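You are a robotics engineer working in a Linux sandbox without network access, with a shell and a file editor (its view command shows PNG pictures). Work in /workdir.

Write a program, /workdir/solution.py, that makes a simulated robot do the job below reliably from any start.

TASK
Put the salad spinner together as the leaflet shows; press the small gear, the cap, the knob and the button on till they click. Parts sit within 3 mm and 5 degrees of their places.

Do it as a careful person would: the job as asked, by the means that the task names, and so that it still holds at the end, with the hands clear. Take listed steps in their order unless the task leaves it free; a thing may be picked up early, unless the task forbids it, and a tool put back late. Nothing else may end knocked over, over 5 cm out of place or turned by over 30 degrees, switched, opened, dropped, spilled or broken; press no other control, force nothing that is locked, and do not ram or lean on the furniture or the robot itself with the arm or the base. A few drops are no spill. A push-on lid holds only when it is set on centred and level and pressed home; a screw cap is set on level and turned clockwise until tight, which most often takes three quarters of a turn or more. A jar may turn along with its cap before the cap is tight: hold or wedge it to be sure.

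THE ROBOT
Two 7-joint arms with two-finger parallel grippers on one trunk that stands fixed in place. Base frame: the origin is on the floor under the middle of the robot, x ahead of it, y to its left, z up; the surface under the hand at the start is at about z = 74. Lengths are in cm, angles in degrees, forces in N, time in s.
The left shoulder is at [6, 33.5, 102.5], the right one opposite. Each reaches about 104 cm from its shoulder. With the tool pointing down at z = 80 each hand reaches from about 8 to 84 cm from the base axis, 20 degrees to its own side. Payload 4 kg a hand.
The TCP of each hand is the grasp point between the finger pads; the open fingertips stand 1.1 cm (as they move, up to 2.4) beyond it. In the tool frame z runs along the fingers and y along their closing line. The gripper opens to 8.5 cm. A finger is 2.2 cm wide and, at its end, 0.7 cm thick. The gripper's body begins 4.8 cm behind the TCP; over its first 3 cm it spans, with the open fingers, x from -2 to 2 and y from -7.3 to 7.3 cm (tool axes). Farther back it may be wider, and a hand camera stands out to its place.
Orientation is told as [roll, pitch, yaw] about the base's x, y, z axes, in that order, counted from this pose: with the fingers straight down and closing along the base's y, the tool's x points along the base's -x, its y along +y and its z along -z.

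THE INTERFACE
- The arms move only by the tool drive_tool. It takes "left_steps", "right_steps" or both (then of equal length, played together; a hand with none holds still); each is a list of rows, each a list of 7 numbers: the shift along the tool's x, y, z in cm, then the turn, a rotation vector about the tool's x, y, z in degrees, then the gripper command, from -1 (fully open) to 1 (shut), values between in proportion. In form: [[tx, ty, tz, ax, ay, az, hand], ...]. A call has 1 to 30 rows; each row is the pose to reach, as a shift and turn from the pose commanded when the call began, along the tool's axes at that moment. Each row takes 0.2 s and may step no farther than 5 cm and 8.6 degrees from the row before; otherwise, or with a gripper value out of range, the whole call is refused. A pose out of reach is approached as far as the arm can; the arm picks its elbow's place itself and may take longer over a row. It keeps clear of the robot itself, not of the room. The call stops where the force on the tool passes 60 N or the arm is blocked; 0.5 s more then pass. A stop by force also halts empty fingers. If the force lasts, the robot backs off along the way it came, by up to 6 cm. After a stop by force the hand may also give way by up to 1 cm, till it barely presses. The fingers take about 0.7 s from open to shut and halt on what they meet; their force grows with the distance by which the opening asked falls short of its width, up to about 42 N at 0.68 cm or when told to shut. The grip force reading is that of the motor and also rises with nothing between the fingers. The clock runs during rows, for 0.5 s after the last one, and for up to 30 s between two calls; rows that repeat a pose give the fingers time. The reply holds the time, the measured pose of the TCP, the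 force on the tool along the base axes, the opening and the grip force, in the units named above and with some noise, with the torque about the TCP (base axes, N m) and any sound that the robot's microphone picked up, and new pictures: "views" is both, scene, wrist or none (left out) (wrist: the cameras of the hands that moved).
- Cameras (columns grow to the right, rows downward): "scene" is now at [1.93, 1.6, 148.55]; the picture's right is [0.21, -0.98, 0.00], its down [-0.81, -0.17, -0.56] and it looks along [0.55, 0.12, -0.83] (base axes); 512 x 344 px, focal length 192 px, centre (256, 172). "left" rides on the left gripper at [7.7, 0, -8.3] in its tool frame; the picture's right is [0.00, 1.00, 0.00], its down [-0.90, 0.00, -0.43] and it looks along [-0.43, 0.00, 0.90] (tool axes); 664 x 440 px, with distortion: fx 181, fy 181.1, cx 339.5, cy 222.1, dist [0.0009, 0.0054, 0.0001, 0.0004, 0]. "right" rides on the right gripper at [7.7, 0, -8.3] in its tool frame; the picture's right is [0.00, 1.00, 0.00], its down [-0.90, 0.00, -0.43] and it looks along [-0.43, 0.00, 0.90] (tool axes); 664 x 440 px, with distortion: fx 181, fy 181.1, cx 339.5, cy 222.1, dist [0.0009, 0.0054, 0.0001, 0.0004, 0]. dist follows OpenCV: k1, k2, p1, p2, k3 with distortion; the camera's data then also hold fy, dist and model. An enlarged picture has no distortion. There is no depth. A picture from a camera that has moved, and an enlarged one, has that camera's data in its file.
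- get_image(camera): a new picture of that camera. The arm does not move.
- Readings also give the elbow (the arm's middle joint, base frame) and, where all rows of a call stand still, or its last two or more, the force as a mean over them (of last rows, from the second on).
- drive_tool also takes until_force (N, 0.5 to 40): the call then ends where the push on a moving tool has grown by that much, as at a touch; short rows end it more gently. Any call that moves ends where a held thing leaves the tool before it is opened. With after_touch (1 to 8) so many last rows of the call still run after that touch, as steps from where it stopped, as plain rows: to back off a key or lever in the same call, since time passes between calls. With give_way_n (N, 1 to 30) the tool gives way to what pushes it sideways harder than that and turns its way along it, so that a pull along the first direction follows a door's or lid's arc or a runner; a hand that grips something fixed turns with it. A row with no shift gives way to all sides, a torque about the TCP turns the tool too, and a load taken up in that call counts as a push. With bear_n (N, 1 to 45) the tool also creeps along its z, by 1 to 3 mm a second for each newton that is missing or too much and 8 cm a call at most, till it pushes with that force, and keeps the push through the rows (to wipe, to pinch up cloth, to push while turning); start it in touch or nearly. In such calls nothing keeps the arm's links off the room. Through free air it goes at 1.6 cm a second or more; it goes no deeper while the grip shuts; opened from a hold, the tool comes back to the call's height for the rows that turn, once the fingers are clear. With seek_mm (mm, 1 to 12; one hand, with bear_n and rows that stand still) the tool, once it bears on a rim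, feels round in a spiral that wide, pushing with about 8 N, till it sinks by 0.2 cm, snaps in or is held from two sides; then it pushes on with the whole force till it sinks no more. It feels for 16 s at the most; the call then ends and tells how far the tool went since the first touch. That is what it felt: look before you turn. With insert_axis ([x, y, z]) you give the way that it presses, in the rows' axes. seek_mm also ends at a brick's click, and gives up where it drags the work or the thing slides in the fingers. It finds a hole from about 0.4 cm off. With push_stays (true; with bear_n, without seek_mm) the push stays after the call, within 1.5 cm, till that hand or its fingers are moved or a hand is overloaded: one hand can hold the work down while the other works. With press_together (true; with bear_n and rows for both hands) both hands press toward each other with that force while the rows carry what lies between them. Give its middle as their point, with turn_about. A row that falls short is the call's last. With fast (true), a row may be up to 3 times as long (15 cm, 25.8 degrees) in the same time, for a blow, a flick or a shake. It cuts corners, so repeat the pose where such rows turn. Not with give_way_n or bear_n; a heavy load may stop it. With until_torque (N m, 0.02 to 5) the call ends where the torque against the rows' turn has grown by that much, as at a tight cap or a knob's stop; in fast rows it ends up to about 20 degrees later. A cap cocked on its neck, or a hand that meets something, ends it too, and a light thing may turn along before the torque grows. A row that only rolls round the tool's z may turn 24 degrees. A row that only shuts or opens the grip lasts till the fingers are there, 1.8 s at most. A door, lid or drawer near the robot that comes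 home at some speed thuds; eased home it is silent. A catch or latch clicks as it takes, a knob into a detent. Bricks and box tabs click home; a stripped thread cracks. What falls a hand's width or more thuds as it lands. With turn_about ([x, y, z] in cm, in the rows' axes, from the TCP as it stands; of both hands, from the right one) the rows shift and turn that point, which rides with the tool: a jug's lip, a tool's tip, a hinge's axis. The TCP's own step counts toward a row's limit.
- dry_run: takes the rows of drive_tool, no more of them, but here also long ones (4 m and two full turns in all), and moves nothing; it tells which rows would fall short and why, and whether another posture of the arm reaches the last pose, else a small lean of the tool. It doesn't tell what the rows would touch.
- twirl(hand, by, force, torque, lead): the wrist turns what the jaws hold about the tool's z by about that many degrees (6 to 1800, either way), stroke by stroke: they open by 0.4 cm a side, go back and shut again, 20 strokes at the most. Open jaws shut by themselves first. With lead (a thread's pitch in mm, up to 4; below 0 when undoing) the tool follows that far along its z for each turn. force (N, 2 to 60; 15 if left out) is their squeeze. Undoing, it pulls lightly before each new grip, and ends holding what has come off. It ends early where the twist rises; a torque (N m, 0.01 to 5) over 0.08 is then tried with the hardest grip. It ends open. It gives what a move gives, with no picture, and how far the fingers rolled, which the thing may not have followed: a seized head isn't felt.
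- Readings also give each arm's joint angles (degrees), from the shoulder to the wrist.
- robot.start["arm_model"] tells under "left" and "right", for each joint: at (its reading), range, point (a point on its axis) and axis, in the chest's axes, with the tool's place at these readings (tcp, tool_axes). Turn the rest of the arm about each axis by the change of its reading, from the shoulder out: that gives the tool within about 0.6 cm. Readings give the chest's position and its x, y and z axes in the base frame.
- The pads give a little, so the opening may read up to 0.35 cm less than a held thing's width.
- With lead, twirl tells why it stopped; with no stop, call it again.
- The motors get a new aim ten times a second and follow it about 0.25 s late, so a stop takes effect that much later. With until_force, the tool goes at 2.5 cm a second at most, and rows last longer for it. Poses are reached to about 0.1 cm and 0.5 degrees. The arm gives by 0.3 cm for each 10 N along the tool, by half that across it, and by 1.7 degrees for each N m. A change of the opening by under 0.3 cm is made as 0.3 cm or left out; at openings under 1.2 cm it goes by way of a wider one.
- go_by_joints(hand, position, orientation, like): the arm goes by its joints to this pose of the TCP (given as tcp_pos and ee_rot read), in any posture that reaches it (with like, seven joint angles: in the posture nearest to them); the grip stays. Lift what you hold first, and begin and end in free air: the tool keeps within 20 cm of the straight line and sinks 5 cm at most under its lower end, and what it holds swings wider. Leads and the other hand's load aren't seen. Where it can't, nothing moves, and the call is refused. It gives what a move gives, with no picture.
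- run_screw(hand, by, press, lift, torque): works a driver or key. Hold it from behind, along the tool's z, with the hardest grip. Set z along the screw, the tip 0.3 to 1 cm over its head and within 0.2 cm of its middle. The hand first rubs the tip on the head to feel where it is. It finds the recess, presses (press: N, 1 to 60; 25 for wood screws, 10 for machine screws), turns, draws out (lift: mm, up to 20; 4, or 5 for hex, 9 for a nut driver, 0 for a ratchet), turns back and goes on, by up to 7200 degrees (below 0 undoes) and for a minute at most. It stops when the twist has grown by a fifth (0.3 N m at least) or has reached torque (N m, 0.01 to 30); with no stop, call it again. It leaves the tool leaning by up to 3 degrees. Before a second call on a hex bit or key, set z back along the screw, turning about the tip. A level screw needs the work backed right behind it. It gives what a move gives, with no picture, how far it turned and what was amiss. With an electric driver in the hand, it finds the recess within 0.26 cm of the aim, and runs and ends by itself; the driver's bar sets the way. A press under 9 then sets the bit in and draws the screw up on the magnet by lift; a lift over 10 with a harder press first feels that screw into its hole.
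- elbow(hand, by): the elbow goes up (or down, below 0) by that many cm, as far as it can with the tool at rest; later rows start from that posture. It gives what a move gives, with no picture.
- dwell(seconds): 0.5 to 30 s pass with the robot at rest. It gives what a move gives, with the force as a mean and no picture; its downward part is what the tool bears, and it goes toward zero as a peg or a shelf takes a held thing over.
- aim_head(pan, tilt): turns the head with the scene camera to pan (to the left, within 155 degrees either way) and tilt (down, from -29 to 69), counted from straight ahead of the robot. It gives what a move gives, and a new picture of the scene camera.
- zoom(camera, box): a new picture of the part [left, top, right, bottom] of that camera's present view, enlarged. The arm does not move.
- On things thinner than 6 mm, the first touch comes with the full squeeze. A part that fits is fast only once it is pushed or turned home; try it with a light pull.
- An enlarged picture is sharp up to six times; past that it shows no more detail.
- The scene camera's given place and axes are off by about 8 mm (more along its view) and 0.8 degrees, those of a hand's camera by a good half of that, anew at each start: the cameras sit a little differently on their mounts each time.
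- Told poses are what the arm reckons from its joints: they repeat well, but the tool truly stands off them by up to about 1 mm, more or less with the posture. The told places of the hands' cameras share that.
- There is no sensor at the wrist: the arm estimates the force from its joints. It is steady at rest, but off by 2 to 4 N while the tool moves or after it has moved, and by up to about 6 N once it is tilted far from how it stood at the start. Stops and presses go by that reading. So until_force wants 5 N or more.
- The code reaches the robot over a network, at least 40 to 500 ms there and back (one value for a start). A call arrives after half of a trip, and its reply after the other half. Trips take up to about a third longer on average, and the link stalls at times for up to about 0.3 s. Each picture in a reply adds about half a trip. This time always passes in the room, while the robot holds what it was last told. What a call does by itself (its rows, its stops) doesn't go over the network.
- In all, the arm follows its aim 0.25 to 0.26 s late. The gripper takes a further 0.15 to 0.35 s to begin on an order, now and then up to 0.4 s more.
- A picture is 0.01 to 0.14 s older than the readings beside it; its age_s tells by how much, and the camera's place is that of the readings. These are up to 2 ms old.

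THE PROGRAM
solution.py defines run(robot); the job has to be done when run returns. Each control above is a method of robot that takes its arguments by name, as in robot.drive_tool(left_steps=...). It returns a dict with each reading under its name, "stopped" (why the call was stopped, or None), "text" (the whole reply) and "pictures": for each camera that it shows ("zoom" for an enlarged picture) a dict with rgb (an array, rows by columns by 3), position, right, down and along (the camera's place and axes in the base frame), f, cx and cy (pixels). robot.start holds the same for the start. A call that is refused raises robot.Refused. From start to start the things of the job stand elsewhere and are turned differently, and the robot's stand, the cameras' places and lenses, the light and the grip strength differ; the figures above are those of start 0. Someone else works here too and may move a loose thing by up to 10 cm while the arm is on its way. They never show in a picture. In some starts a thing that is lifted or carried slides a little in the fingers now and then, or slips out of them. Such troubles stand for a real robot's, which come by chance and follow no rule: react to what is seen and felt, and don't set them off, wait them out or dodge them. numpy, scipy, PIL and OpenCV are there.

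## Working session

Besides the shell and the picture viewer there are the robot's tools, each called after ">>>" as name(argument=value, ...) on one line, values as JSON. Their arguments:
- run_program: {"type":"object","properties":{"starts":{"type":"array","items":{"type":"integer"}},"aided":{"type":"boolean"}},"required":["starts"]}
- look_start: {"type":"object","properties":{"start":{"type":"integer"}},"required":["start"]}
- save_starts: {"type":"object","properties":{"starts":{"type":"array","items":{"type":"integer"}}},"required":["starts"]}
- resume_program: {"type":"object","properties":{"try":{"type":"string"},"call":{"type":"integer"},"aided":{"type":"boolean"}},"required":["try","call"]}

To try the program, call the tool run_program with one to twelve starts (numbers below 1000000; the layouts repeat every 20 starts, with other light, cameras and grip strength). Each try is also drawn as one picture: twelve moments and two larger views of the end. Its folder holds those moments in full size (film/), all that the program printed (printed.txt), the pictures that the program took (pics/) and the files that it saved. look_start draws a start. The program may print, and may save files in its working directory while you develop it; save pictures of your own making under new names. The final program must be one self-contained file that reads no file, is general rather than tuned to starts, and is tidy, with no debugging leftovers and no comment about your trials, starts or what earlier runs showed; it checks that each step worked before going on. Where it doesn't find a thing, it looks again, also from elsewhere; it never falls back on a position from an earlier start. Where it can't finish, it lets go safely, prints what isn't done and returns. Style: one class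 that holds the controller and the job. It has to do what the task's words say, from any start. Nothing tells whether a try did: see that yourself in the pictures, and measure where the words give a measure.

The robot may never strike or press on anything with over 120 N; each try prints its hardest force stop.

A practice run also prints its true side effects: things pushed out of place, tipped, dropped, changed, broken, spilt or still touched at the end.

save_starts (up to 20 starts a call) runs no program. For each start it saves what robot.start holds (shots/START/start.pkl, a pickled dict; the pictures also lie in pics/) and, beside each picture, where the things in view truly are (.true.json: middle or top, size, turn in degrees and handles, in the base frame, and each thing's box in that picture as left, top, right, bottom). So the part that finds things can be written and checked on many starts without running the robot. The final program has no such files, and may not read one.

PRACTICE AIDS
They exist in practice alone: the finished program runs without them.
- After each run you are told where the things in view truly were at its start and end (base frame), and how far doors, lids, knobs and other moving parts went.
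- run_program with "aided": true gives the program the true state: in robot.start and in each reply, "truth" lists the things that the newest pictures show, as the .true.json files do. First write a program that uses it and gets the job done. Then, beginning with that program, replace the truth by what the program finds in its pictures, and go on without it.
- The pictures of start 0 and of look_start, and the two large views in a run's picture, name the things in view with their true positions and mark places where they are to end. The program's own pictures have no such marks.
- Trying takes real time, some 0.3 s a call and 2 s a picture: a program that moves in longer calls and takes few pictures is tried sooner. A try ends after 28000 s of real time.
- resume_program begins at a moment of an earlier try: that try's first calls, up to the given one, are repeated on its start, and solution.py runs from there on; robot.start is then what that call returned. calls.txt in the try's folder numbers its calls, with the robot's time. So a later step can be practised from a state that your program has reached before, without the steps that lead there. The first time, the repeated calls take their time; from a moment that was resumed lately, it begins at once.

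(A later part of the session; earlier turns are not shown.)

>>> run_program(starts=[1010,1011,1012,1013,1014,1015,1016,1017,1018,1019])

```text
start 1010: the program ran to its end; ended at 1266 s after 543 calls; force stops 0; side effects: none; picture: runs/029_start1010/film.png
truly, at the start (base frame, cm): spinner bowl middle [58.7, 12.2, 79.3], turned -93.0 degrees; spinner basket middle [48.3, 34.6, 79.7], turned 84.0 degrees; basket cover middle [67.3, 36.6, 74.7], turned -84.0 degrees; spinner lid middle [64.5, -10.8, 75.9], turned -84.0 degrees; large gear middle [47.0, -27.4, 75.8], turned -64.0 degrees; small gear middle [36.0, -20.6, 75.1], turned 53.0 degrees; gear cap middle [40.8, -4.8, 75.4], turned 116.0 degrees; crank knob middle [38.0, -15.4, 75.5], turned 172.0 degrees; brake button middle [46.3, -2.4, 75.0], turned -8.0 degrees; prep board middle [44.9, -17.0, 74.3], turned -97.0 degrees; spinner leaflet middle [87.5, 10.0, 87.3], turned -90.0 degrees
truly, at the end (base frame, cm): spinner bowl middle [58.8, 12.1, 79.3], turned -93.0 degrees; spinner basket middle [58.9, 12.1, 80.7], turned 18.0 degrees; basket cover middle [59.0, 12.1, 83.8], turned -149.0 degrees; spinner lid middle [58.9, 12.1, 85.8], turned -73.0 degrees; large gear middle [60.4, 7.3, 86.1], turned -131.0 degrees; small gear middle [58.9, 12.1, 86.0], turned -61.0 degrees; gear cap middle [60.3, 7.3, 87.6], turned 76.0 degrees; crank knob middle [58.6, 5.3, 87.5], turned 26.0 degrees; brake button middle [57.3, 17.3, 86.1], turned -44.0 degrees; checked tea towel middle [76.7, 63.5, 76.4], its own corners [[80.4, 58.4, 74.1], [64.6, 65.2, 74.1], [69.3, 56.8, 74.1], [95.3, 69.9, 74.1]], 17% lying open
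The salad spinner is assembled.

start 1011: the program ran to its end; ended at 953 s after 464 calls; force stops 0; side effects: none; picture: runs/029_start1011/film.png
truly, at the start (base frame, cm): spinner bowl middle [53.6, -1.5, 79.3], turned -175.0 degrees; spinner basket middle [33.2, 8.7, 79.7], turned -170.0 degrees; basket cover middle [55.0, 20.1, 74.7], turned -93.0 degrees; spinner lid middle [56.8, -37.7, 75.9], turned -179.0 degrees; large gear middle [40.1, -42.0, 75.8], turned 67.0 degrees; small gear middle [40.8, -20.3, 75.7], turned 36.0 degrees; gear cap middle [29.7, -25.0, 75.4], turned -120.0 degrees; crank knob middle [27.9, -34.1, 75.4], turned 133.0 degrees; brake button middle [26.8, -30.6, 75.0], turned -87.0 degrees; prep board middle [35.5, -31.2, 74.3], turned -88.0 degrees; spinner leaflet middle [76.9, 2.6, 87.3], turned -91.0 degrees
truly, at the end (base frame, cm): spinner bowl middle [53.8, -1.4, 79.3], turned -175.0 degrees; spinner basket middle [53.8, -1.4, 80.7], turned 154.0 degrees; basket cover middle [53.8, -1.5, 83.8], turned -160.0 degrees; spinner lid middle [53.8, -1.4, 85.8], turned -176.0 degrees; large gear middle [48.8, -1.8, 86.1], turned 125.0 degrees; small gear middle [53.8, -1.4, 86.0], turned 85.0 degrees; gear cap middle [48.8, -1.8, 87.6], turned -68.0 degrees; crank knob middle [47.3, 0.4, 87.5], turned -31.0 degrees; brake button middle [59.3, -1.0, 86.1], turned 174.0 degrees; checked tea towel middle [66.7, 48.5, 76.4], its own corners [[70.4, 43.5, 74.1], [54.6, 50.3, 74.1], [59.2, 41.8, 74.1], [85.3, 55.0, 74.1]], 17% lying open; prep board middle [35.5, -31.2, 74.3], turned -88.0 degrees
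The salad spinner is assembled.

start 1012: the program ran to its end; ended at 885 s after 422 calls; force stops 0; side effects: none; picture: runs/029_start1012/film.png
truly, at the start (base frame, cm): spinner bowl middle [46.9, 12.3, 79.3], turned -75.0 degrees; spinner basket middle [35.5, 36.3, 79.7], turned 103.0 degrees; basket cover middle [57.0, 36.6, 74.7], turned -84.0 degrees; spinner lid middle [54.8, -24.2, 75.9], turned -97.0 degrees; large gear middle [37.4, -27.5, 75.8], turned 3.0 degrees; small gear middle [28.4, -7.8, 75.4], turned 19.0 degrees; gear cap middle [29.1, -11.8, 75.4], turned -55.0 degrees; crank knob middle [44.9, -20.5, 75.0], turned 166.0 degrees; brake button middle [36.6, -15.9, 75.8], turned -179.0 degrees; prep board middle [34.4, -21.0, 74.3], turned -90.0 degrees; spinner leaflet middle [77.5, 5.0, 87.3], turned -90.0 degrees
truly, at the end (base frame, cm): spinner bowl middle [47.0, 12.4, 79.3], turned -75.0 degrees; spinner basket middle [47.0, 12.4, 80.7], turned 31.0 degrees; basket cover middle [46.9, 12.4, 83.8], turned -156.0 degrees; spinner lid middle [47.0, 12.4, 85.8], turned 78.0 degrees; large gear middle [48.1, 17.3, 86.1], turned 20.0 degrees; small gear middle [47.0, 12.4, 86.0], turned 42.0 degrees; gear cap middle [48.0, 17.3, 87.6], turned 25.0 degrees; crank knob middle [50.6, 18.2, 87.5], turned 93.0 degrees; brake button middle [46.0, 7.0, 86.1], turned 162.0 degrees; checked tea towel middle [66.7, 58.5, 76.4], its own corners [[70.4, 53.4, 74.1], [54.6, 60.2, 74.1], [59.3, 51.8, 74.1], [85.3, 64.9, 74.1]], 17% lying open
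The salad spinner is assembled.

start 1013: the program ran to its end; ended at 883 s after 383 calls; force stops 0; side effects: none; picture: runs/029_start1013/film.png
truly, at the start (base frame, cm): spinner bowl middle [51.6, 22.5, 79.3], turned 3.0 degrees; spinner basket middle [32.5, 46.1, 79.7], turned 52.0 degrees; basket cover middle [53.6, 45.8, 74.7], turned -176.0 degrees; spinner lid middle [60.0, -17.9, 75.9], turned -64.0 degrees; large gear middle [35.7, -24.5, 75.8], turned -111.0 degrees; small gear middle [37.5, -2.8, 75.7], turned -94.0 degrees; gear cap middle [28.6, -2.6, 75.4], turned 46.0 degrees; crank knob middle [37.0, -9.3, 76.4], turned -94.0 degrees; brake button middle [28.8, -6.7, 75.8], turned -76.0 degrees; spinner leaflet middle [75.5, 20.1, 87.3], turned -88.0 degrees; prep board middle [33.9, -11.6, 74.3], turned -94.0 degrees
truly, at the end (base frame, cm): spinner bowl middle [51.8, 22.4, 79.3], turned 3.0 degrees; spinner basket middle [51.8, 22.4, 80.7], turned -21.0 degrees; basket cover middle [51.7, 22.3, 83.8], turned 111.0 degrees; spinner lid middle [51.7, 22.4, 85.8], turned -153.0 degrees; large gear middle [47.3, 20.1, 86.1], turned 148.0 degrees; small gear middle [51.8, 22.4, 86.0], turned -92.0 degrees; gear cap middle [47.3, 20.1, 87.6], turned 72.0 degrees; crank knob middle [45.1, 21.5, 87.5], turned -50.0 degrees; brake button middle [56.6, 24.9, 86.1], turned -72.0 degrees; checked tea towel middle [66.7, 68.5, 76.4], its own corners [[70.3, 63.5, 74.1], [54.6, 70.3, 74.1], [59.2, 61.8, 74.1], [85.3, 75.0, 74.1]], 17% lying open
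The salad spinner is assembled.

start 1014: the program ran to its end; ended at 1074 s after 468 calls; force stops 0; side effects: none; picture: runs/029_start1014/film.png
truly, at the start (base frame, cm): spinner bowl middle [48.1, 5.6, 79.3], turned -105.0 degrees; spinner basket middle [37.3, 33.8, 79.7], turned 122.0 degrees; basket cover middle [62.0, 35.0, 74.7], turned 110.0 degrees; spinner lid middle [55.2, -19.0, 75.9], turned -92.0 degrees; large gear middle [33.1, -29.6, 75.8], turned -46.0 degrees; small gear middle [40.7, -15.1, 75.7], turned 146.0 degrees; gear cap middle [31.1, -7.9, 75.1], turned -1.0 degrees; crank knob middle [37.5, -9.9, 75.7], turned -167.0 degrees; brake button middle [26.0, -15.0, 75.0], turned 82.0 degrees; prep board middle [34.5, -21.5, 74.3], turned -90.0 degrees; spinner leaflet middle [77.8, 1.8, 87.3], turned -89.0 degrees
truly, at the end (base frame, cm): spinner bowl middle [48.2, 5.7, 79.3], turned -105.0 degrees; spinner basket middle [48.1, 5.7, 80.7], turned 44.0 degrees; basket cover middle [48.2, 5.7, 83.8], turned 31.0 degrees; spinner lid middle [48.2, 5.8, 85.8], turned 73.0 degrees; large gear middle [49.7, 10.6, 86.1], turned 13.0 degrees; small gear middle [48.1, 5.7, 86.0], turned -155.0 degrees; gear cap middle [49.6, 10.6, 87.6], turned 74.0 degrees; crank knob middle [52.3, 11.2, 87.5], turned 32.0 degrees; brake button middle [46.6, 0.5, 86.1], turned 149.0 degrees; checked tea towel middle [66.7, 58.5, 76.4], its own corners [[70.3, 53.5, 74.1], [54.6, 60.3, 74.1], [59.2, 51.8, 74.1], [85.3, 65.0, 74.1]], 17% lying open
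The salad spinner is assembled.

start 1015: the program ran to its end; ended at 1055 s after 466 calls; force stops 0; side effects: none; picture: runs/029_start1015/film.png
truly, at the start (base frame, cm): spinner bowl middle [55.9, 7.5, 79.3], turned 16.0 degrees; spinner basket middle [46.4, 30.4, 79.7], turned 91.0 degrees; basket cover middle [65.6, 35.8, 74.7], turned -174.0 degrees; spinner lid middle [64.2, -20.2, 75.9], turned -90.0 degrees; large gear middle [48.1, -26.7, 75.8], turned -62.0 degrees; small gear middle [49.0, -11.8, 75.7], turned 156.0 degrees; gear cap middle [38.6, -24.5, 75.4], turned 159.0 degrees; crank knob middle [48.7, -17.7, 75.7], turned 30.0 degrees; brake button middle [43.0, -17.8, 75.8], turned 50.0 degrees; prep board middle [44.5, -21.5, 74.3], turned -90.0 degrees; spinner leaflet middle [85.2, 3.5, 87.3], turned -89.0 degrees
truly, at the end (base frame, cm): spinner bowl middle [56.0, 7.5, 79.3], turned 16.0 degrees; spinner basket middle [56.1, 7.5, 80.7], turned 33.0 degrees; basket cover middle [56.0, 7.5, 83.8], turned 113.0 degrees; spinner lid middle [56.0, 7.4, 85.8], turned 99.0 degrees; large gear middle [55.1, 12.4, 86.1], turned 40.0 degrees; small gear middle [56.1, 7.5, 86.0], turned -150.0 degrees; gear cap middle [55.2, 12.4, 87.6], turned 173.0 degrees; crank knob middle [57.2, 14.1, 87.5], turned -105.0 degrees; brake button middle [56.8, 2.0, 86.1], turned 65.0 degrees; checked tea towel middle [76.7, 58.5, 76.4], its own corners [[80.3, 53.5, 74.1], [64.6, 60.3, 74.1], [69.2, 51.8, 74.1], [95.3, 65.0, 74.1]], 17% lying open
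The salad spinner is assembled.

start 1016: the program ran to its end; ended at 1231 s after 509 calls; force stops 0; side effects: none; picture: runs/029_start1016/film.png
truly, at the start (base frame, cm): spinner bowl middle [46.4, 15.7, 79.3], turned -61.0 degrees; spinner basket middle [28.8, 44.8, 79.7], turned 136.0 degrees; basket cover middle [50.6, 38.8, 74.7], turned -84.0 degrees; spinner lid middle [49.3, -10.2, 75.9], turned -93.0 degrees; large gear middle [32.9, -23.3, 75.8], turned -72.0 degrees; small gear middle [34.8, -3.3, 75.7], turned 100.0 degrees; gear cap middle [27.2, 1.9, 75.1], turned -177.0 degrees; crank knob middle [38.1, -7.0, 75.0], turned 23.0 degrees; brake button middle [20.9, -6.5, 75.0], turned -92.0 degrees; prep board middle [29.5, -11.5, 74.3], turned -90.0 degrees; spinner leaflet middle [72.5, 15.0, 87.3], turned -90.0 degrees
truly, at the end (base frame, cm): spinner bowl middle [46.5, 15.7, 79.3], turned -61.0 degrees; spinner basket middle [46.5, 15.7, 80.7], turned 51.0 degrees; basket cover middle [46.5, 15.7, 83.8], turned -152.0 degrees; spinner lid middle [46.4, 15.6, 85.8], turned -114.0 degrees; large gear middle [44.3, 11.0, 86.1], turned -174.0 degrees; small gear middle [46.5, 15.7, 86.0], turned 77.0 degrees; gear cap middle [44.4, 11.1, 87.6], turned 152.0 degrees; crank knob middle [41.7, 10.8, 87.5], turned 159.0 degrees; brake button middle [48.7, 20.7, 86.1], turned -7.0 degrees; checked tea towel middle [61.7, 68.5, 76.4], its own corners [[65.3, 63.5, 74.1], [49.6, 70.3, 74.1], [54.2, 61.8, 74.1], [80.3, 75.0, 74.1]], 17% lying open
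Trying again: the fingers met something beside the knob
The salad spinner is assembled.

start 1017: the program ran to its end; ended at 790 s after 409 calls; force stops 0; side effects: none; picture: runs/029_start1017/film.png
truly, at the start (base frame, cm): spinner bowl middle [59.8, 15.4, 79.3], turned -95.0 degrees; spinner basket middle [44.4, 45.0, 79.7], turned -45.0 degrees; basket cover middle [71.6, 46.7, 74.7], turned -91.0 degrees; spinner lid middle [65.7, -7.7, 75.9], turned -93.0 degrees; large gear middle [47.6, -19.6, 75.8], turned 75.0 degrees; small gear middle [49.2, -5.9, 75.7], turned 147.0 degrees; gear cap middle [39.3, -0.9, 75.1], turned 72.0 degrees; crank knob middle [44.9, -7.0, 75.7], turned -169.0 degrees; brake button middle [50.5, 1.4, 75.1], turned 110.0 degrees; prep board middle [44.3, -14.2, 74.3], turned -91.0 degrees
truly, at the end (base frame, cm): spinner bowl middle [59.8, 15.3, 79.3], turned -95.0 degrees; spinner basket middle [59.9, 15.3, 80.7], turned -122.0 degrees; basket cover middle [59.9, 15.3, 83.8], turned -151.0 degrees; spinner lid middle [59.8, 15.3, 85.8], turned -124.0 degrees; large gear middle [57.0, 11.1, 86.1], turned 176.0 degrees; small gear middle [59.9, 15.3, 86.0], turned 173.0 degrees; gear cap middle [57.0, 11.1, 87.6], turned 18.0 degrees; crank knob middle [54.4, 11.3, 87.5], turned -80.0 degrees; brake button middle [62.9, 19.9, 86.1], turned 97.0 degrees; checked tea towel middle [76.7, 68.5, 76.4], its own corners [[80.3, 63.5, 74.1], [64.6, 70.3, 74.1], [69.2, 61.8, 74.1], [95.3, 75.0, 74.1]], 17% lying open
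The salad spinner is assembled.

start 1018: the program ran to its end; ended at 845 s after 425 calls; force stops 0; side effects: none; picture: runs/029_start1018/film.png
truly, at the start (base frame, cm): spinner bowl middle [53.9, 13.8, 79.3], turned -2.0 degrees; spinner basket middle [37.1, 39.8, 79.7], turned 151.0 degrees; basket cover middle [61.5, 35.6, 74.7], turned -18.0 degrees; spinner lid middle [60.7, -11.7, 75.9], turned -87.0 degrees; large gear middle [40.1, -23.9, 75.8], turned -88.0 degrees; small gear middle [37.5, -15.3, 75.7], turned -88.0 degrees; gear cap middle [32.9, -13.4, 75.2], turned -178.0 degrees; crank knob middle [41.3, -32.2, 75.0], turned -99.0 degrees; brake button middle [37.0, -7.5, 75.8], turned 31.0 degrees; prep board middle [39.9, -16.9, 74.3], turned -88.0 degrees
truly, at the end (base frame, cm): spinner bowl middle [54.0, 13.7, 79.3], turned -2.0 degrees; spinner basket middle [54.1, 13.7, 80.7], turned 84.0 degrees; basket cover middle [54.0, 13.7, 83.8], turned -85.0 degrees; spinner lid middle [54.1, 13.7, 85.8], turned -46.0 degrees; large gear middle [57.5, 10.2, 86.1], turned -106.0 degrees; small gear middle [54.1, 13.7, 86.0], turned -95.0 degrees; gear cap middle [57.6, 10.2, 87.6], turned -115.0 degrees; crank knob middle [56.8, 7.6, 87.5], turned 59.0 degrees; brake button middle [50.2, 17.7, 86.1], turned 26.0 degrees; checked tea towel middle [71.7, 63.5, 76.4], its own corners [[75.4, 58.4, 74.1], [59.6, 65.2, 74.1], [64.3, 56.8, 74.1], [90.3, 69.9, 74.1]], 17% lying open
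The salad spinner is assembled.

start 1019: the program ran to its end; ended at 1322 s after 569 calls; force stops 0; side effects: none; picture: runs/029_start1019/film.png
truly, at the start (base frame, cm): spinner bowl middle [43.2, 4.8, 79.3], turned 12.0 degrees; spinner basket middle [30.8, 34.3, 79.7], turned 18.0 degrees; basket cover middle [50.4, 29.9, 74.7], turned -90.0 degrees; spinner lid middle [58.6, -28.7, 75.9], turned -66.0 degrees; large gear middle [31.1, -27.7, 75.8], turned 90.0 degrees; small gear middle [22.4, -28.1, 75.4], turned 61.0 degrees; gear cap middle [33.6, -12.6, 75.4], turned -27.0 degrees; crank knob middle [31.2, -17.5, 75.7], turned -62.0 degrees; brake button middle [36.1, -16.8, 75.8], turned -20.0 degrees; prep board middle [29.8, -22.9, 74.3], turned -91.0 degrees; spinner leaflet middle [72.5, 7.1, 87.3], turned -86.0 degrees
truly, at the end (base frame, cm): spinner bowl middle [43.3, 4.8, 79.3], turned 13.0 degrees; spinner basket middle [43.3, 4.9, 80.7], turned -64.0 degrees; basket cover middle [43.3, 4.9, 83.8], turned -157.0 degrees; spinner lid middle [43.2, 4.8, 85.8], turned 78.0 degrees; large gear middle [44.3, 9.6, 86.1], turned 19.0 degrees; small gear middle [43.3, 4.9, 86.0], turned -90.0 degrees; gear cap middle [44.3, 9.6, 87.6], turned 53.0 degrees; crank knob middle [46.8, 10.5, 87.5], turned 42.0 degrees; brake button middle [42.1, -0.6, 86.1], turned -74.0 degrees; checked tea towel middle [61.7, 58.5, 76.4], its own corners [[65.3, 53.5, 74.1], [49.6, 60.3, 74.1], [54.2, 51.8, 74.1], [80.3, 65.0, 74.1]], 17% lying open
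Trying again: there is no way to take the small gear
Trying again: the button did not go down onto its seat
The salad spinner is assembled.
```

>>> run_program(starts=[48211,730562,91573,256044,611905,377126,5847,902368,164429,483750,820017,39998])

```text
start 48211: the program ran to its end; ended at 1215 s after 517 calls; force stops 0; side effects: none; picture: runs/030_start48211/film.png
truly, at the start (base frame, cm): spinner bowl middle [53.6, -1.5, 79.3], turned -175.0 degrees; spinner basket middle [33.2, 8.7, 79.7], turned -170.0 degrees; basket cover middle [55.1, 20.1, 74.7], turned -93.0 degrees; spinner lid middle [56.8, -37.8, 75.9], turned -179.0 degrees; large gear middle [40.1, -42.0, 75.8], turned 67.0 degrees; small gear middle [40.8, -20.3, 75.7], turned 36.0 degrees; gear cap middle [29.7, -25.1, 75.4], turned -120.0 degrees; crank knob middle [27.9, -34.2, 75.4], turned 133.0 degrees; brake button middle [26.8, -30.6, 75.0], turned -87.0 degrees; prep board middle [35.5, -31.2, 74.3], turned -88.0 degrees; spinner leaflet middle [76.9, 2.6, 87.3], turned -91.0 degrees
truly, at the end (base frame, cm): spinner bowl middle [53.8, -1.4, 79.3], turned -176.0 degrees; spinner basket middle [53.9, -1.4, 80.7], turned 153.0 degrees; basket cover middle [54.0, -1.4, 83.8], turned -160.0 degrees; spinner lid middle [53.9, -1.4, 85.8], turned -177.0 degrees; large gear middle [49.0, -1.7, 86.1], turned 123.0 degrees; small gear middle [53.9, -1.4, 86.0], turned 85.0 degrees; gear cap middle [48.9, -1.6, 87.6], turned -69.0 degrees; crank knob middle [47.5, 0.6, 87.5], turned -34.0 degrees; brake button middle [59.4, -1.1, 86.1], turned 174.0 degrees; checked tea towel middle [66.7, 48.5, 76.4], its own corners [[70.4, 43.4, 74.1], [54.6, 50.2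, 74.1], [59.3, 41.8, 74.1], [85.3, 54.9, 74.1]], 17% lying open; prep board middle [35.5, -31.2, 74.3], turned -88.0 degrees
The salad spinner is assembled.

start 730562: the program ran to its end; ended at 935 s after 414 calls; force stops 0; side effects: none; picture: runs/030_start730562/film.png
truly, at the start (base frame, cm): spinner bowl middle [55.3, 12.9, 79.3], turned -98.0 degrees; spinner basket middle [40.2, 35.7, 79.7], turned -74.0 degrees; basket cover middle [60.5, 39.6, 74.7], turned -180.0 degrees; spinner lid middle [65.7, -17.4, 75.9], turned -94.0 degrees; large gear middle [39.8, -23.4, 75.8], turned 147.0 degrees; small gear middle [40.2, -8.0, 75.7], turned 50.0 degrees; gear cap middle [33.5, -15.2, 75.2], turned -155.0 degrees; crank knob middle [50.9, -2.2, 75.0], turned -146.0 degrees; brake button middle [42.5, -13.8, 75.8], turned -98.0 degrees; prep board middle [40.6, -17.9, 74.3], turned -86.0 degrees; spinner leaflet middle [81.5, 18.6, 87.3], turned -91.0 degrees
truly, at the end (base frame, cm): spinner bowl middle [55.4, 12.8, 79.3], turned -98.0 degrees; spinner basket middle [55.5, 12.8, 80.7], turned -142.0 degrees; basket cover middle [55.5, 12.8, 83.8], turned 112.0 degrees; spinner lid middle [55.5, 12.7, 85.8], turned -46.0 degrees; large gear middle [58.9, 9.1, 86.1], turned -108.0 degrees; small gear middle [55.5, 12.8, 86.0], turned 42.0 degrees; gear cap middle [58.9, 9.1, 87.6], turned -97.0 degrees; crank knob middle [58.1, 6.6, 87.5], turned -143.0 degrees; brake button middle [51.7, 16.7, 86.1], turned -72.0 degrees; checked tea towel middle [71.7, 63.5, 76.4], its own corners [[75.3, 58.5, 74.1], [59.6, 65.3, 74.1], [64.2, 56.8, 74.1], [90.3, 70.0, 74.1]], 17% lying open
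The salad spinner is assembled.

start 91573: the program ran to its end; ended at 763 s after 385 calls; force stops 0; side effects: none; picture: runs/030_start91573/film.png
truly, at the start (base frame, cm): spinner bowl middle [51.6, 22.4, 79.3], turned 3.0 degrees; spinner basket middle [32.6, 46.1, 79.7], turned 52.0 degrees; basket cover middle [53.7, 45.8, 74.7], turned -176.0 degrees; spinner lid middle [59.9, -17.9, 75.9], turned -64.0 degrees; large gear middle [35.7, -24.5, 75.8], turned -111.0 degrees; small gear middle [37.5, -2.8, 75.7], turned -94.0 degrees; gear cap middle [28.6, -2.6, 75.4], turned 46.0 degrees; crank knob middle [37.0, -9.3, 76.4], turned -94.0 degrees; brake button middle [28.8, -6.7, 75.8], turned -76.0 degrees; prep board middle [33.9, -11.6, 74.3], turned -94.0 degrees; spinner leaflet middle [75.5, 20.0, 87.3], turned -88.0 degrees
truly, at the end (base frame, cm): spinner bowl middle [51.7, 22.4, 79.3], turned 3.0 degrees; spinner basket middle [51.7, 22.5, 80.7], turned -22.0 degrees; basket cover middle [51.7, 22.4, 83.8], turned 111.0 degrees; spinner lid middle [51.7, 22.4, 85.8], turned -154.0 degrees; large gear middle [47.2, 20.1, 86.1], turned 147.0 degrees; small gear middle [51.7, 22.5, 86.0], turned -97.0 degrees; gear cap middle [47.2, 20.1, 87.6], turned 73.0 degrees; crank knob middle [45.0, 21.6, 87.5], turned -51.0 degrees; brake button middle [56.6, 24.8, 86.1], turned -72.0 degrees; checked tea towel middle [66.7, 68.5, 76.4], its own corners [[70.4, 63.4, 74.1], [54.6, 70.2, 74.1], [59.3, 61.8, 74.1], [85.3, 74.9, 74.1]], 17% lying open
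The salad spinner is assembled.

start 256044: the program ran to its end; ended at 1593 s after 809 calls; force stops 1, the hardest at 72 N; side effects: none; picture: runs/030_start256044/film.png
truly, at the start (base frame, cm): spinner bowl middle [63.8, -0.5, 79.3], turned -78.0 degrees; spinner basket middle [46.1, 31.1, 79.7], turned 15.0 degrees; basket cover middle [66.6, 22.0, 74.7], turned -89.0 degrees; spinner lid middle [73.6, -34.2, 75.9], turned -85.0 degrees; large gear middle [47.0, -37.9, 75.8], turned 94.0 degrees; small gear middle [51.8, -20.4, 75.4], turned -112.0 degrees; gear cap middle [34.9, -39.1, 74.7], turned 73.0 degrees; crank knob middle [34.4, -24.6, 75.0], turned 146.0 degrees; brake button middle [39.0, -32.0, 75.8], turned 35.0 degrees; prep board middle [44.5, -26.5, 74.3], turned -90.0 degrees; spinner leaflet middle [86.3, 1.0, 87.3], turned -89.0 degrees
truly, at the end (base frame, cm): spinner bowl middle [60.5, -8.2, 79.3], turned -114.0 degrees; spinner basket middle [60.5, -8.1, 80.7], turned -26.0 degrees; basket cover middle [60.5, -8.1, 83.8], turned 160.0 degrees; spinner lid middle [60.5, -8.1, 85.8], turned 47.0 degrees; large gear middle [63.9, -4.4, 86.1], turned -14.0 degrees; small gear middle [60.5, -8.1, 86.0], turned -46.0 degrees; gear cap middle [63.9, -4.4, 87.6], turned -116.0 degrees; crank knob middle [66.5, -5.0, 87.5], turned -24.0 degrees; brake button middle [56.8, -12.1, 86.2], turned 11.0 degrees; prep board middle [44.5, -26.5, 74.3], turned -90.0 degrees; checked tea towel middle [76.7, 53.5, 76.4], its own corners [[80.3, 48.5, 74.1], [64.6, 55.3, 74.1], [69.2, 46.8, 74.1], [95.3, 60.0, 74.1]], 17% lying open
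Trying again: the basket is no longer where it was
Trying again: a move was stopped: stopped in row 5 (left hand): the held thing left the tool; the commanded pose is now the measured one
Trying again: the spinner is no longer where it was
While freeing the hand: a move was stopped: stopped in row 20 (right hand): the force on the tool passed its limit at 72 N (the readings are from after the stop); the commanded pose is now the measured one
Trying again: the lid was not found
Trying again: the spinner is no longer where it was
Trying again: the button did not go down onto its seat
The salad spinner is assembled.

start 611905: the program ran to its end; ended at 1068 s after 519 calls; force stops 0; side effects: none; picture: runs/030_start611905/film.png
truly, at the start (base frame, cm): spinner bowl middle [54.0, -3.9, 79.3], turned -104.0 degrees; spinner basket middle [38.7, 19.2, 79.7], turned -89.0 degrees; basket cover middle [59.8, 19.8, 74.7], turned -89.0 degrees; spinner lid middle [68.5, -38.6, 75.9], turned -107.0 degrees; large gear middle [41.6, -43.5, 75.8], turned -147.0 degrees; small gear middle [46.9, -18.5, 75.4], turned -108.0 degrees; gear cap middle [40.1, -18.4, 75.2], turned -146.0 degrees; crank knob middle [32.9, -21.7, 75.0], turned 180.0 degrees; brake button middle [46.4, -29.6, 75.8], turned -165.0 degrees; prep board middle [40.9, -31.6, 74.3], turned -88.0 degrees; spinner leaflet middle [82.0, -0.4, 87.3], turned -87.0 degrees
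truly, at the end (base frame, cm): spinner bowl middle [54.1, -3.8, 79.3], turned -104.0 degrees; spinner basket middle [54.2, -3.9, 80.7], turned -141.0 degrees; basket cover middle [54.1, -4.0, 83.8], turned -157.0 degrees; spinner lid middle [54.2, -3.9, 85.8], turned 62.0 degrees; large gear middle [56.6, 0.5, 86.1], turned 1.0 degrees; small gear middle [54.2, -3.9, 86.0], turned 39.0 degrees; gear cap middle [56.6, 0.5, 87.6], turned -81.0 degrees; crank knob middle [59.2, 0.5, 87.5], turned 58.0 degrees; brake button middle [51.6, -8.7, 86.1], turned -107.0 degrees; prep board middle [40.9, -31.6, 74.3], turned -88.0 degrees; checked tea towel middle [71.7, 48.5, 76.4], its own corners [[75.4, 43.5, 74.1], [59.6, 50.3, 74.1], [64.2, 41.8, 74.1], [90.3, 55.0, 74.1]], 17% lying open
Trying again: a move was stopped: stopped in row 13 (right hand): the held thing left the tool; the commanded pose is now the measured one
Trying again: the fingers met something beside the knob
The salad spinner is assembled.

start 377126: the program ran to its end; ended at 972 s after 464 calls; force stops 0; side effects: none; picture: runs/030_start377126/film.png
truly, at the start (base frame, cm): spinner bowl middle [63.6, 15.8, 79.3], turned 176.0 degrees; spinner basket middle [45.3, 37.3, 79.7], turned 9.0 degrees; basket cover middle [69.9, 43.5, 74.7], turned -87.0 degrees; spinner lid middle [64.7, -6.6, 75.9], turned -90.0 degrees; large gear middle [46.9, -17.3, 75.8], turned 142.0 degrees; small gear middle [37.2, -9.1, 75.4], turned 15.0 degrees; gear cap middle [51.5, 0.3, 75.1], turned 61.0 degrees; crank knob middle [36.7, -15.2, 75.0], turned -7.0 degrees; brake button middle [40.7, -3.2, 75.8], turned -81.0 degrees; prep board middle [44.5, -11.5, 74.3], turned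 -90.0 degrees; spinner leaflet middle [87.0, 11.8, 87.3], turned -90.0 degrees
truly, at the end (base frame, cm): spinner bowl middle [63.8, 15.6, 79.3], turned 176.0 degrees; spinner basket middle [63.8, 15.6, 80.7], turned -53.0 degrees; basket cover middle [63.7, 15.6, 83.8], turned -148.0 degrees; spinner lid middle [63.7, 15.5, 85.8], turned -108.0 degrees; large gear middle [62.1, 10.8, 86.1], turned -169.0 degrees; small gear middle [63.8, 15.6, 86.0], turned 87.0 degrees; gear cap middle [62.2, 10.8, 87.6], turned 77.0 degrees; crank knob middle [59.5, 10.3, 87.5], turned 1.0 degrees; brake button middle [65.5, 20.8, 86.1], turned -93.0 degrees; checked tea towel middle [76.7, 68.5, 76.4], its own corners [[80.3, 63.5, 74.1], [64.6, 70.3, 74.1], [69.2, 61.8, 74.1], [95.3, 75.0, 74.1]], 17% lying open
Trying again: the fingers met something beside the knob
The salad spinner is assembled.

start 5847: the program ran to its end; ended at 996 s after 493 calls; force stops 0; side effects: none; picture: runs/030_start5847/film.png
truly, at the start (base frame, cm): spinner bowl middle [50.8, 10.3, 79.3], turned 175.0 degrees; spinner basket middle [28.4, 25.4, 79.7], turned -109.0 degrees; basket cover middle [51.8, 38.2, 74.7], turned -85.0 degrees; spinner lid middle [50.2, -13.6, 75.9], turned -94.0 degrees; large gear middle [33.6, -24.0, 75.8], turned -14.0 degrees; small gear middle [22.2, -7.9, 75.4], turned -34.0 degrees; gear cap middle [23.7, -24.7, 75.4], turned 104.0 degrees; crank knob middle [35.6, 1.3, 75.0], turned -110.0 degrees; brake button middle [26.1, -1.7, 75.0], turned 179.0 degrees; spinner leaflet middle [72.9, 3.7, 87.3], turned -91.0 degrees; prep board middle [29.5, -16.5, 74.3], turned -90.0 degrees
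truly, at the end (base frame, cm): spinner bowl middle [50.9, 10.2, 79.3], turned 175.0 degrees; spinner basket middle [50.9, 10.2, 80.7], turned -135.0 degrees; basket cover middle [50.9, 10.2, 83.8], turned -157.0 degrees; spinner lid middle [50.9, 10.2, 85.8], turned -116.0 degrees; large gear middle [48.7, 5.7, 86.1], turned -176.0 degrees; small gear middle [50.9, 10.2, 86.0], turned 30.0 degrees; crank knob middle [46.0, 5.5, 87.5], turned 102.0 degrees; brake button middle [53.3, 15.1, 86.1], turned -15.0 degrees; checked tea towel middle [61.7, 63.5, 76.4], its own corners [[65.3, 58.5, 74.1], [49.6, 65.3, 74.1], [54.2, 56.8, 74.1], [80.3, 70.0, 74.1]], 17% lying open
Trying again: a move was stopped: stopped in row 6 (left hand): the held thing left the tool; the commanded pose is now the measured one
The salad spinner is assembled.

start 902368: the program ran to its end; ended at 1695 s after 748 calls; force stops 0; side effects: spin knob on the floor; picture: runs/030_start902368/film.png
truly, at the start (base frame, cm): spinner bowl middle [60.0, 1.2, 79.3], turned -102.0 degrees; spinner basket middle [36.5, 18.4, 79.7], turned 111.0 degrees; basket cover middle [56.6, 24.3, 74.7], turned -93.0 degrees; spinner lid middle [60.6, -22.9, 75.9], turned -88.0 degrees; large gear middle [42.4, -34.1, 75.8], turned 150.0 degrees; small gear middle [37.2, -11.3, 75.1], turned 136.0 degrees; gear cap middle [40.7, -18.1, 75.4], turned 29.0 degrees; crank knob middle [33.6, -15.0, 75.7], turned -21.0 degrees; brake button middle [38.4, -23.0, 75.8], turned -63.0 degrees; prep board middle [39.6, -26.5, 74.3], turned -90.0 degrees
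truly, at the end (base frame, cm): spinner bowl middle [60.1, 1.3, 79.3], turned -102.0 degrees; spinner basket middle [60.2, 1.3, 80.7], turned 65.0 degrees; basket cover middle [60.1, 1.2, 83.8], turned -155.0 degrees; spinner lid middle [60.1, 1.3, 85.8], turned 93.0 degrees; large gear middle [59.8, 6.3, 86.1], turned 32.0 degrees; small gear middle [60.2, 1.3, 86.0], turned -100.0 degrees; gear cap middle [59.8, 6.3, 87.6], turned 24.0 degrees; crank knob middle [49.1, -79.4, 1.7], turned -133.0 degrees; brake button middle [38.4, -23.0, 75.8], turned -63.0 degrees; checked tea towel middle [71.7, 53.5, 76.4], its own corners [[75.3, 48.5, 74.1], [59.6, 55.3, 74.1], [64.2, 46.8, 74.1], [90.3, 60.0, 74.1]], 17% lying open; prep board middle [39.6, -26.5, 74.3], turned -90.0 degrees
Trying again: the lid does not sit well in the fingers
Trying again: the knob was not found
Trying again: the knob was not found
Trying again: the knob was not found
Trying again: the knob was not found
Not done: knob, button

start 164429: the program ran to its end; ended at 954 s after 437 calls; force stops 0; side effects: none; picture: runs/030_start164429/film.png
truly, at the start (base frame, cm): spinner bowl middle [49.5, 12.7, 79.3], turned -88.0 degrees; spinner basket middle [34.8, 38.0, 79.7], turned 86.0 degrees; basket cover middle [52.9, 35.0, 74.7], turned -179.0 degrees; spinner lid middle [55.2, -15.1, 75.9], turned -85.0 degrees; large gear middle [34.4, -22.5, 75.8], turned -170.0 degrees; small gear middle [39.7, -3.0, 75.0], turned -89.0 degrees; gear cap middle [35.7, -15.3, 75.4], turned 171.0 degrees; crank knob middle [41.2, -12.0, 75.4], turned 63.0 degrees; brake button middle [30.8, -5.9, 75.8], turned -176.0 degrees; spinner leaflet middle [77.6, 18.1,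 87.3], turned -92.0 degrees; prep board middle [34.2, -18.1, 74.3], turned -87.0 degrees
truly, at the end (base frame, cm): spinner bowl middle [49.5, 12.7, 79.3], turned -88.0 degrees; spinner basket middle [49.5, 12.7, 80.7], turned 16.0 degrees; basket cover middle [49.5, 12.6, 83.8], turned 110.0 degrees; spinner lid middle [49.5, 12.8, 85.8], turned 77.0 degrees; large gear middle [50.6, 17.7, 86.1], turned 18.0 degrees; small gear middle [49.5, 12.7, 86.0], turned -57.0 degrees; gear cap middle [50.6, 17.7, 87.6], turned 177.0 degrees; crank knob middle [53.1, 18.5, 87.5], turned -115.0 degrees; brake button middle [48.3, 7.4, 86.1], turned 167.0 degrees; checked tea towel middle [66.7, 63.5, 76.4], its own corners [[70.4, 58.4, 74.1], [54.6, 65.2, 74.1], [59.3, 56.8, 74.1], [85.3, 69.9, 74.1]], 17% lying open
The salad spinner is assembled.

start 483750: the program ran to its end; ended at 1438 s after 588 calls; force stops 0; side effects: none; picture: runs/030_start483750/film.png
truly, at the start (base frame, cm): spinner bowl middle [58.7, 12.2, 79.3], turned -93.0 degrees; spinner basket middle [48.3, 34.6, 79.7], turned 84.0 degrees; basket cover middle [67.3, 36.6, 74.7], turned -84.0 degrees; spinner lid middle [64.5, -10.8, 75.9], turned -84.0 degrees; large gear middle [47.0, -27.4, 75.8], turned -64.0 degrees; small gear middle [36.0, -20.6, 75.1], turned 53.0 degrees; gear cap middle [40.8, -4.8, 75.4], turned 116.0 degrees; crank knob middle [38.0, -15.4, 75.5], turned 172.0 degrees; brake button middle [46.3, -2.4, 75.0], turned -8.0 degrees; prep board middle [44.9, -17.0, 74.3], turned -97.0 degrees; spinner leaflet middle [87.5, 10.0, 87.3], turned -90.0 degrees
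truly, at the end (base frame, cm): spinner bowl middle [58.8, 12.2, 79.3], turned -93.0 degrees; spinner basket middle [58.9, 12.1, 80.7], turned 15.0 degrees; basket cover middle [58.8, 12.2, 83.8], turned -145.0 degrees; spinner lid middle [58.8, 12.1, 85.8], turned -74.0 degrees; large gear middle [60.3, 7.3, 86.1], turned -130.0 degrees; small gear middle [58.9, 12.1, 86.0], turned -96.0 degrees; gear cap middle [60.3, 7.4, 87.6], turned 106.0 degrees; crank knob middle [58.6, 5.3, 87.5], turned 74.0 degrees; brake button middle [57.3, 17.4, 86.1], turned -154.0 degrees; checked tea towel middle [76.7, 63.5, 76.4], its own corners [[80.4, 58.4, 74.1], [64.6, 65.2, 74.1], [69.3, 56.8, 74.1], [95.3, 69.9, 74.1]], 17% lying open
Trying again: a move was stopped: stopped in row 5 (left hand): the held thing left the tool; the commanded pose is now the measured one
Trying again: the cover slipped out
The salad spinner is assembled.

start 820017: the program ran to its end; ended at 893 s after 447 calls; force stops 0; side effects: none; picture: runs/030_start820017/film.png
truly, at the start (base frame, cm): spinner bowl middle [59.8, 15.4, 79.3], turned -95.0 degrees; spinner basket middle [44.4, 45.0, 79.7], turned -45.0 degrees; basket cover middle [71.6, 46.7, 74.7], turned -91.0 degrees; spinner lid middle [65.7, -7.7, 75.9], turned -93.0 degrees; large gear middle [47.6, -19.6, 75.8], turned 75.0 degrees; small gear middle [49.2, -5.9, 75.7], turned 147.0 degrees; gear cap middle [39.3, -0.9, 75.1], turned 72.0 degrees; crank knob middle [44.9, -7.0, 75.7], turned -169.0 degrees; brake button middle [50.5, 1.4, 75.1], turned 110.0 degrees; prep board middle [44.3, -14.2, 74.3], turned -91.0 degrees
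truly, at the end (base frame, cm): spinner bowl middle [59.9, 15.3, 79.3], turned -95.0 degrees; spinner basket middle [59.8, 15.3, 80.7], turned -124.0 degrees; basket cover middle [59.8, 15.3, 83.8], turned 160.0 degrees; spinner lid middle [59.8, 15.3, 85.8], turned -125.0 degrees; large gear middle [57.0, 11.1, 86.1], turned 176.0 degrees; small gear middle [59.8, 15.3, 86.0], turned 173.0 degrees; gear cap middle [57.0, 11.2, 87.6], turned 17.0 degrees; crank knob middle [54.4, 11.3, 87.5], turned -79.0 degrees; brake button middle [62.9, 19.8, 86.1], turned 96.0 degrees; checked tea towel middle [76.7, 68.5, 76.4], its own corners [[80.3, 63.5, 74.1], [64.6, 70.3, 74.1], [69.2, 61.8, 74.1], [95.3, 75.0, 74.1]], 17% lying open
Trying again: the fingers did not close on the cover as they should
The salad spinner is assembled.

start 39998: the program ran to its end; ended at 995 s after 460 calls; force stops 0; side effects: none; picture: runs/030_start39998/film.png
truly, at the start (base frame, cm): spinner bowl middle [53.9, 13.8, 79.3], turned -2.0 degrees; spinner basket middle [37.1, 39.8, 79.7], turned 151.0 degrees; basket cover middle [61.5, 35.6, 74.7], turned -18.0 degrees; spinner lid middle [60.7, -11.7, 75.9], turned -87.0 degrees; large gear middle [40.1, -23.9, 75.8], turned -88.0 degrees; small gear middle [37.5, -15.3, 75.7], turned -88.0 degrees; gear cap middle [32.9, -13.4, 75.2], turned -178.0 degrees; crank knob middle [41.3, -32.2, 75.0], turned -99.0 degrees; brake button middle [37.0, -7.5, 75.8], turned 31.0 degrees; prep board middle [39.9, -16.9, 74.3], turned -88.0 degrees
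truly, at the end (base frame, cm): spinner bowl middle [54.0, 13.7, 79.3], turned -1.0 degrees; spinner basket middle [54.0, 13.8, 80.7], turned 84.0 degrees; basket cover middle [54.0, 13.8, 83.8], turned -84.0 degrees; spinner lid middle [54.1, 13.8, 85.8], turned -44.0 degrees; large gear middle [57.6, 10.3, 86.1], turned -104.0 degrees; small gear middle [54.0, 13.8, 86.0], turned -106.0 degrees; gear cap middle [57.7, 10.3, 87.6], turned -114.0 degrees; crank knob middle [57.0, 7.7, 87.5], turned 52.0 degrees; brake button middle [50.1, 17.6, 86.1], turned 26.0 degrees; checked tea towel middle [71.7, 63.5, 76.4], its own corners [[75.4, 58.4, 74.1], [59.6, 65.2, 74.1], [64.3, 56.8, 74.1], [90.3, 69.9, 74.1]], 17% lying open
Trying again: a move was stopped: stopped in row 4 (left hand): the held thing left the tool; the commanded pose is now the measured one
The salad spinner is assembled.
```

```bash
cd /workdir; cmp solution.py dev/solution_v1.py && echo same; cat dev/rec.py; cat dev/lg.py; cat dev/mv.py; cat dev/lk.py
```

```text
same
import pickle as _pk
class _Rec:
    """Development only: logs every call and reply."""
    def __init__(s,robot):
        s._r=robot; s.start=robot.start; s.Refused=robot.Refused; s._f=open('log.pkl','wb'); s._n=0; s._T={}; s._tt={}
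        s._dump('start',{},robot.start)
    def _dump(s,name,kw,r):
        for t in r.get('truth',[]): s._T[t['name']]=t
        if 'pictures' in r:
            r={**r,'pictures':{k:{**p,'rgb':cv2.imencode('.jpg',p['rgb'],[1,97,cv2.IMWRITE_JPEG_SAMPLING_FACTOR,cv2.IMWRITE_JPEG_SAMPLING_FACTOR_444])[1]} for k,p in r['pictures'].items()}}
        _pk.dump((s._n,name,kw,r),s._f); s._f.flush()
    def __getattr__(s,name):
        def f(**kw):
            import time; t=time.time(); r=getattr(s._r,name)(**kw); s._tt[name]=s._tt.get(name,0)+time.time()-t
            s._n+=1
            s._dump(name,kw,r)
            return r
        return f
import pickle,glob,cv2
def path(run): return run if '/' in run else sorted(glob.glob(f'/workdir/runs/{run}*'))[0]
def load(run,pics=True):
    out=[]
    with open(path(run)+'/log.pkl','rb') as f:
        while True:
            try: out.append(pickle.load(f))
            except (EOFError,pickle.UnpicklingError): break
            for p in out[-1][3].get('pictures',{}).values():
                if pics and p['rgb'].ndim<3: p['rgb']=cv2.imdecode(p['rgb'],1)
    return out
import sys,lg,numpy as np
run,a,b=sys.argv[1],int(sys.argv[2]),int(sys.argv[3]); names=sys.argv[4:]; last={}
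for n,name,kw,r in lg.load(run,pics=False):
    if 'left_tcp_pos' in r:
        h=kw.get('hand') or ('left' if 'left_steps' in kw else 'right'); L=(h[0],r[h+'_tcp_pos'],r[h+'_force'],r[h+'_gripper_width'],r.get('heard') or '',(r.get('stopped') or '')[30:60])
    for t in r.get('truth',[]):
        k=t['name']
        if any(x in k for x in names):
            c=np.r_[t['centre'],t['tilt']/10]
            if k in last and np.abs(c-last[k]).max()>.35 and a<=n<=b: print(n,name[:5],k,t['centre'],'t',t['tilt'],'y',t['yaw'],L)
            if k not in last or np.abs(c-last[k]).max()>.35: last[k]=c
import sys,lg,numpy as np
run,a,b=sys.argv[1],int(sys.argv[2]),int(sys.argv[3])
for n,name,kw,r in lg.load(run,pics=False):
    if a<=n<=b and 'left_tcp_pos' in r:
        h=kw.get('hand') or ('left' if 'left_steps' in kw else 'right')
        t=r['text']; i=t.find('out of reach')
        print(n,name[:5],len(kw.get(h+'_steps',[])),kw.get('until_force',''),r[h+'_tcp_pos'],r[h+'_ee_rot'],'F',r[h+'_force'],'J',np.round(r[h+'_joint angles']).astype(int).tolist(),'el',np.round(r[h+'_elbow']).astype(int).tolist(),(r.get('stopped') or '')[:50],t[i+50:i+130].split('\n')[0] if i>0 else '')
```

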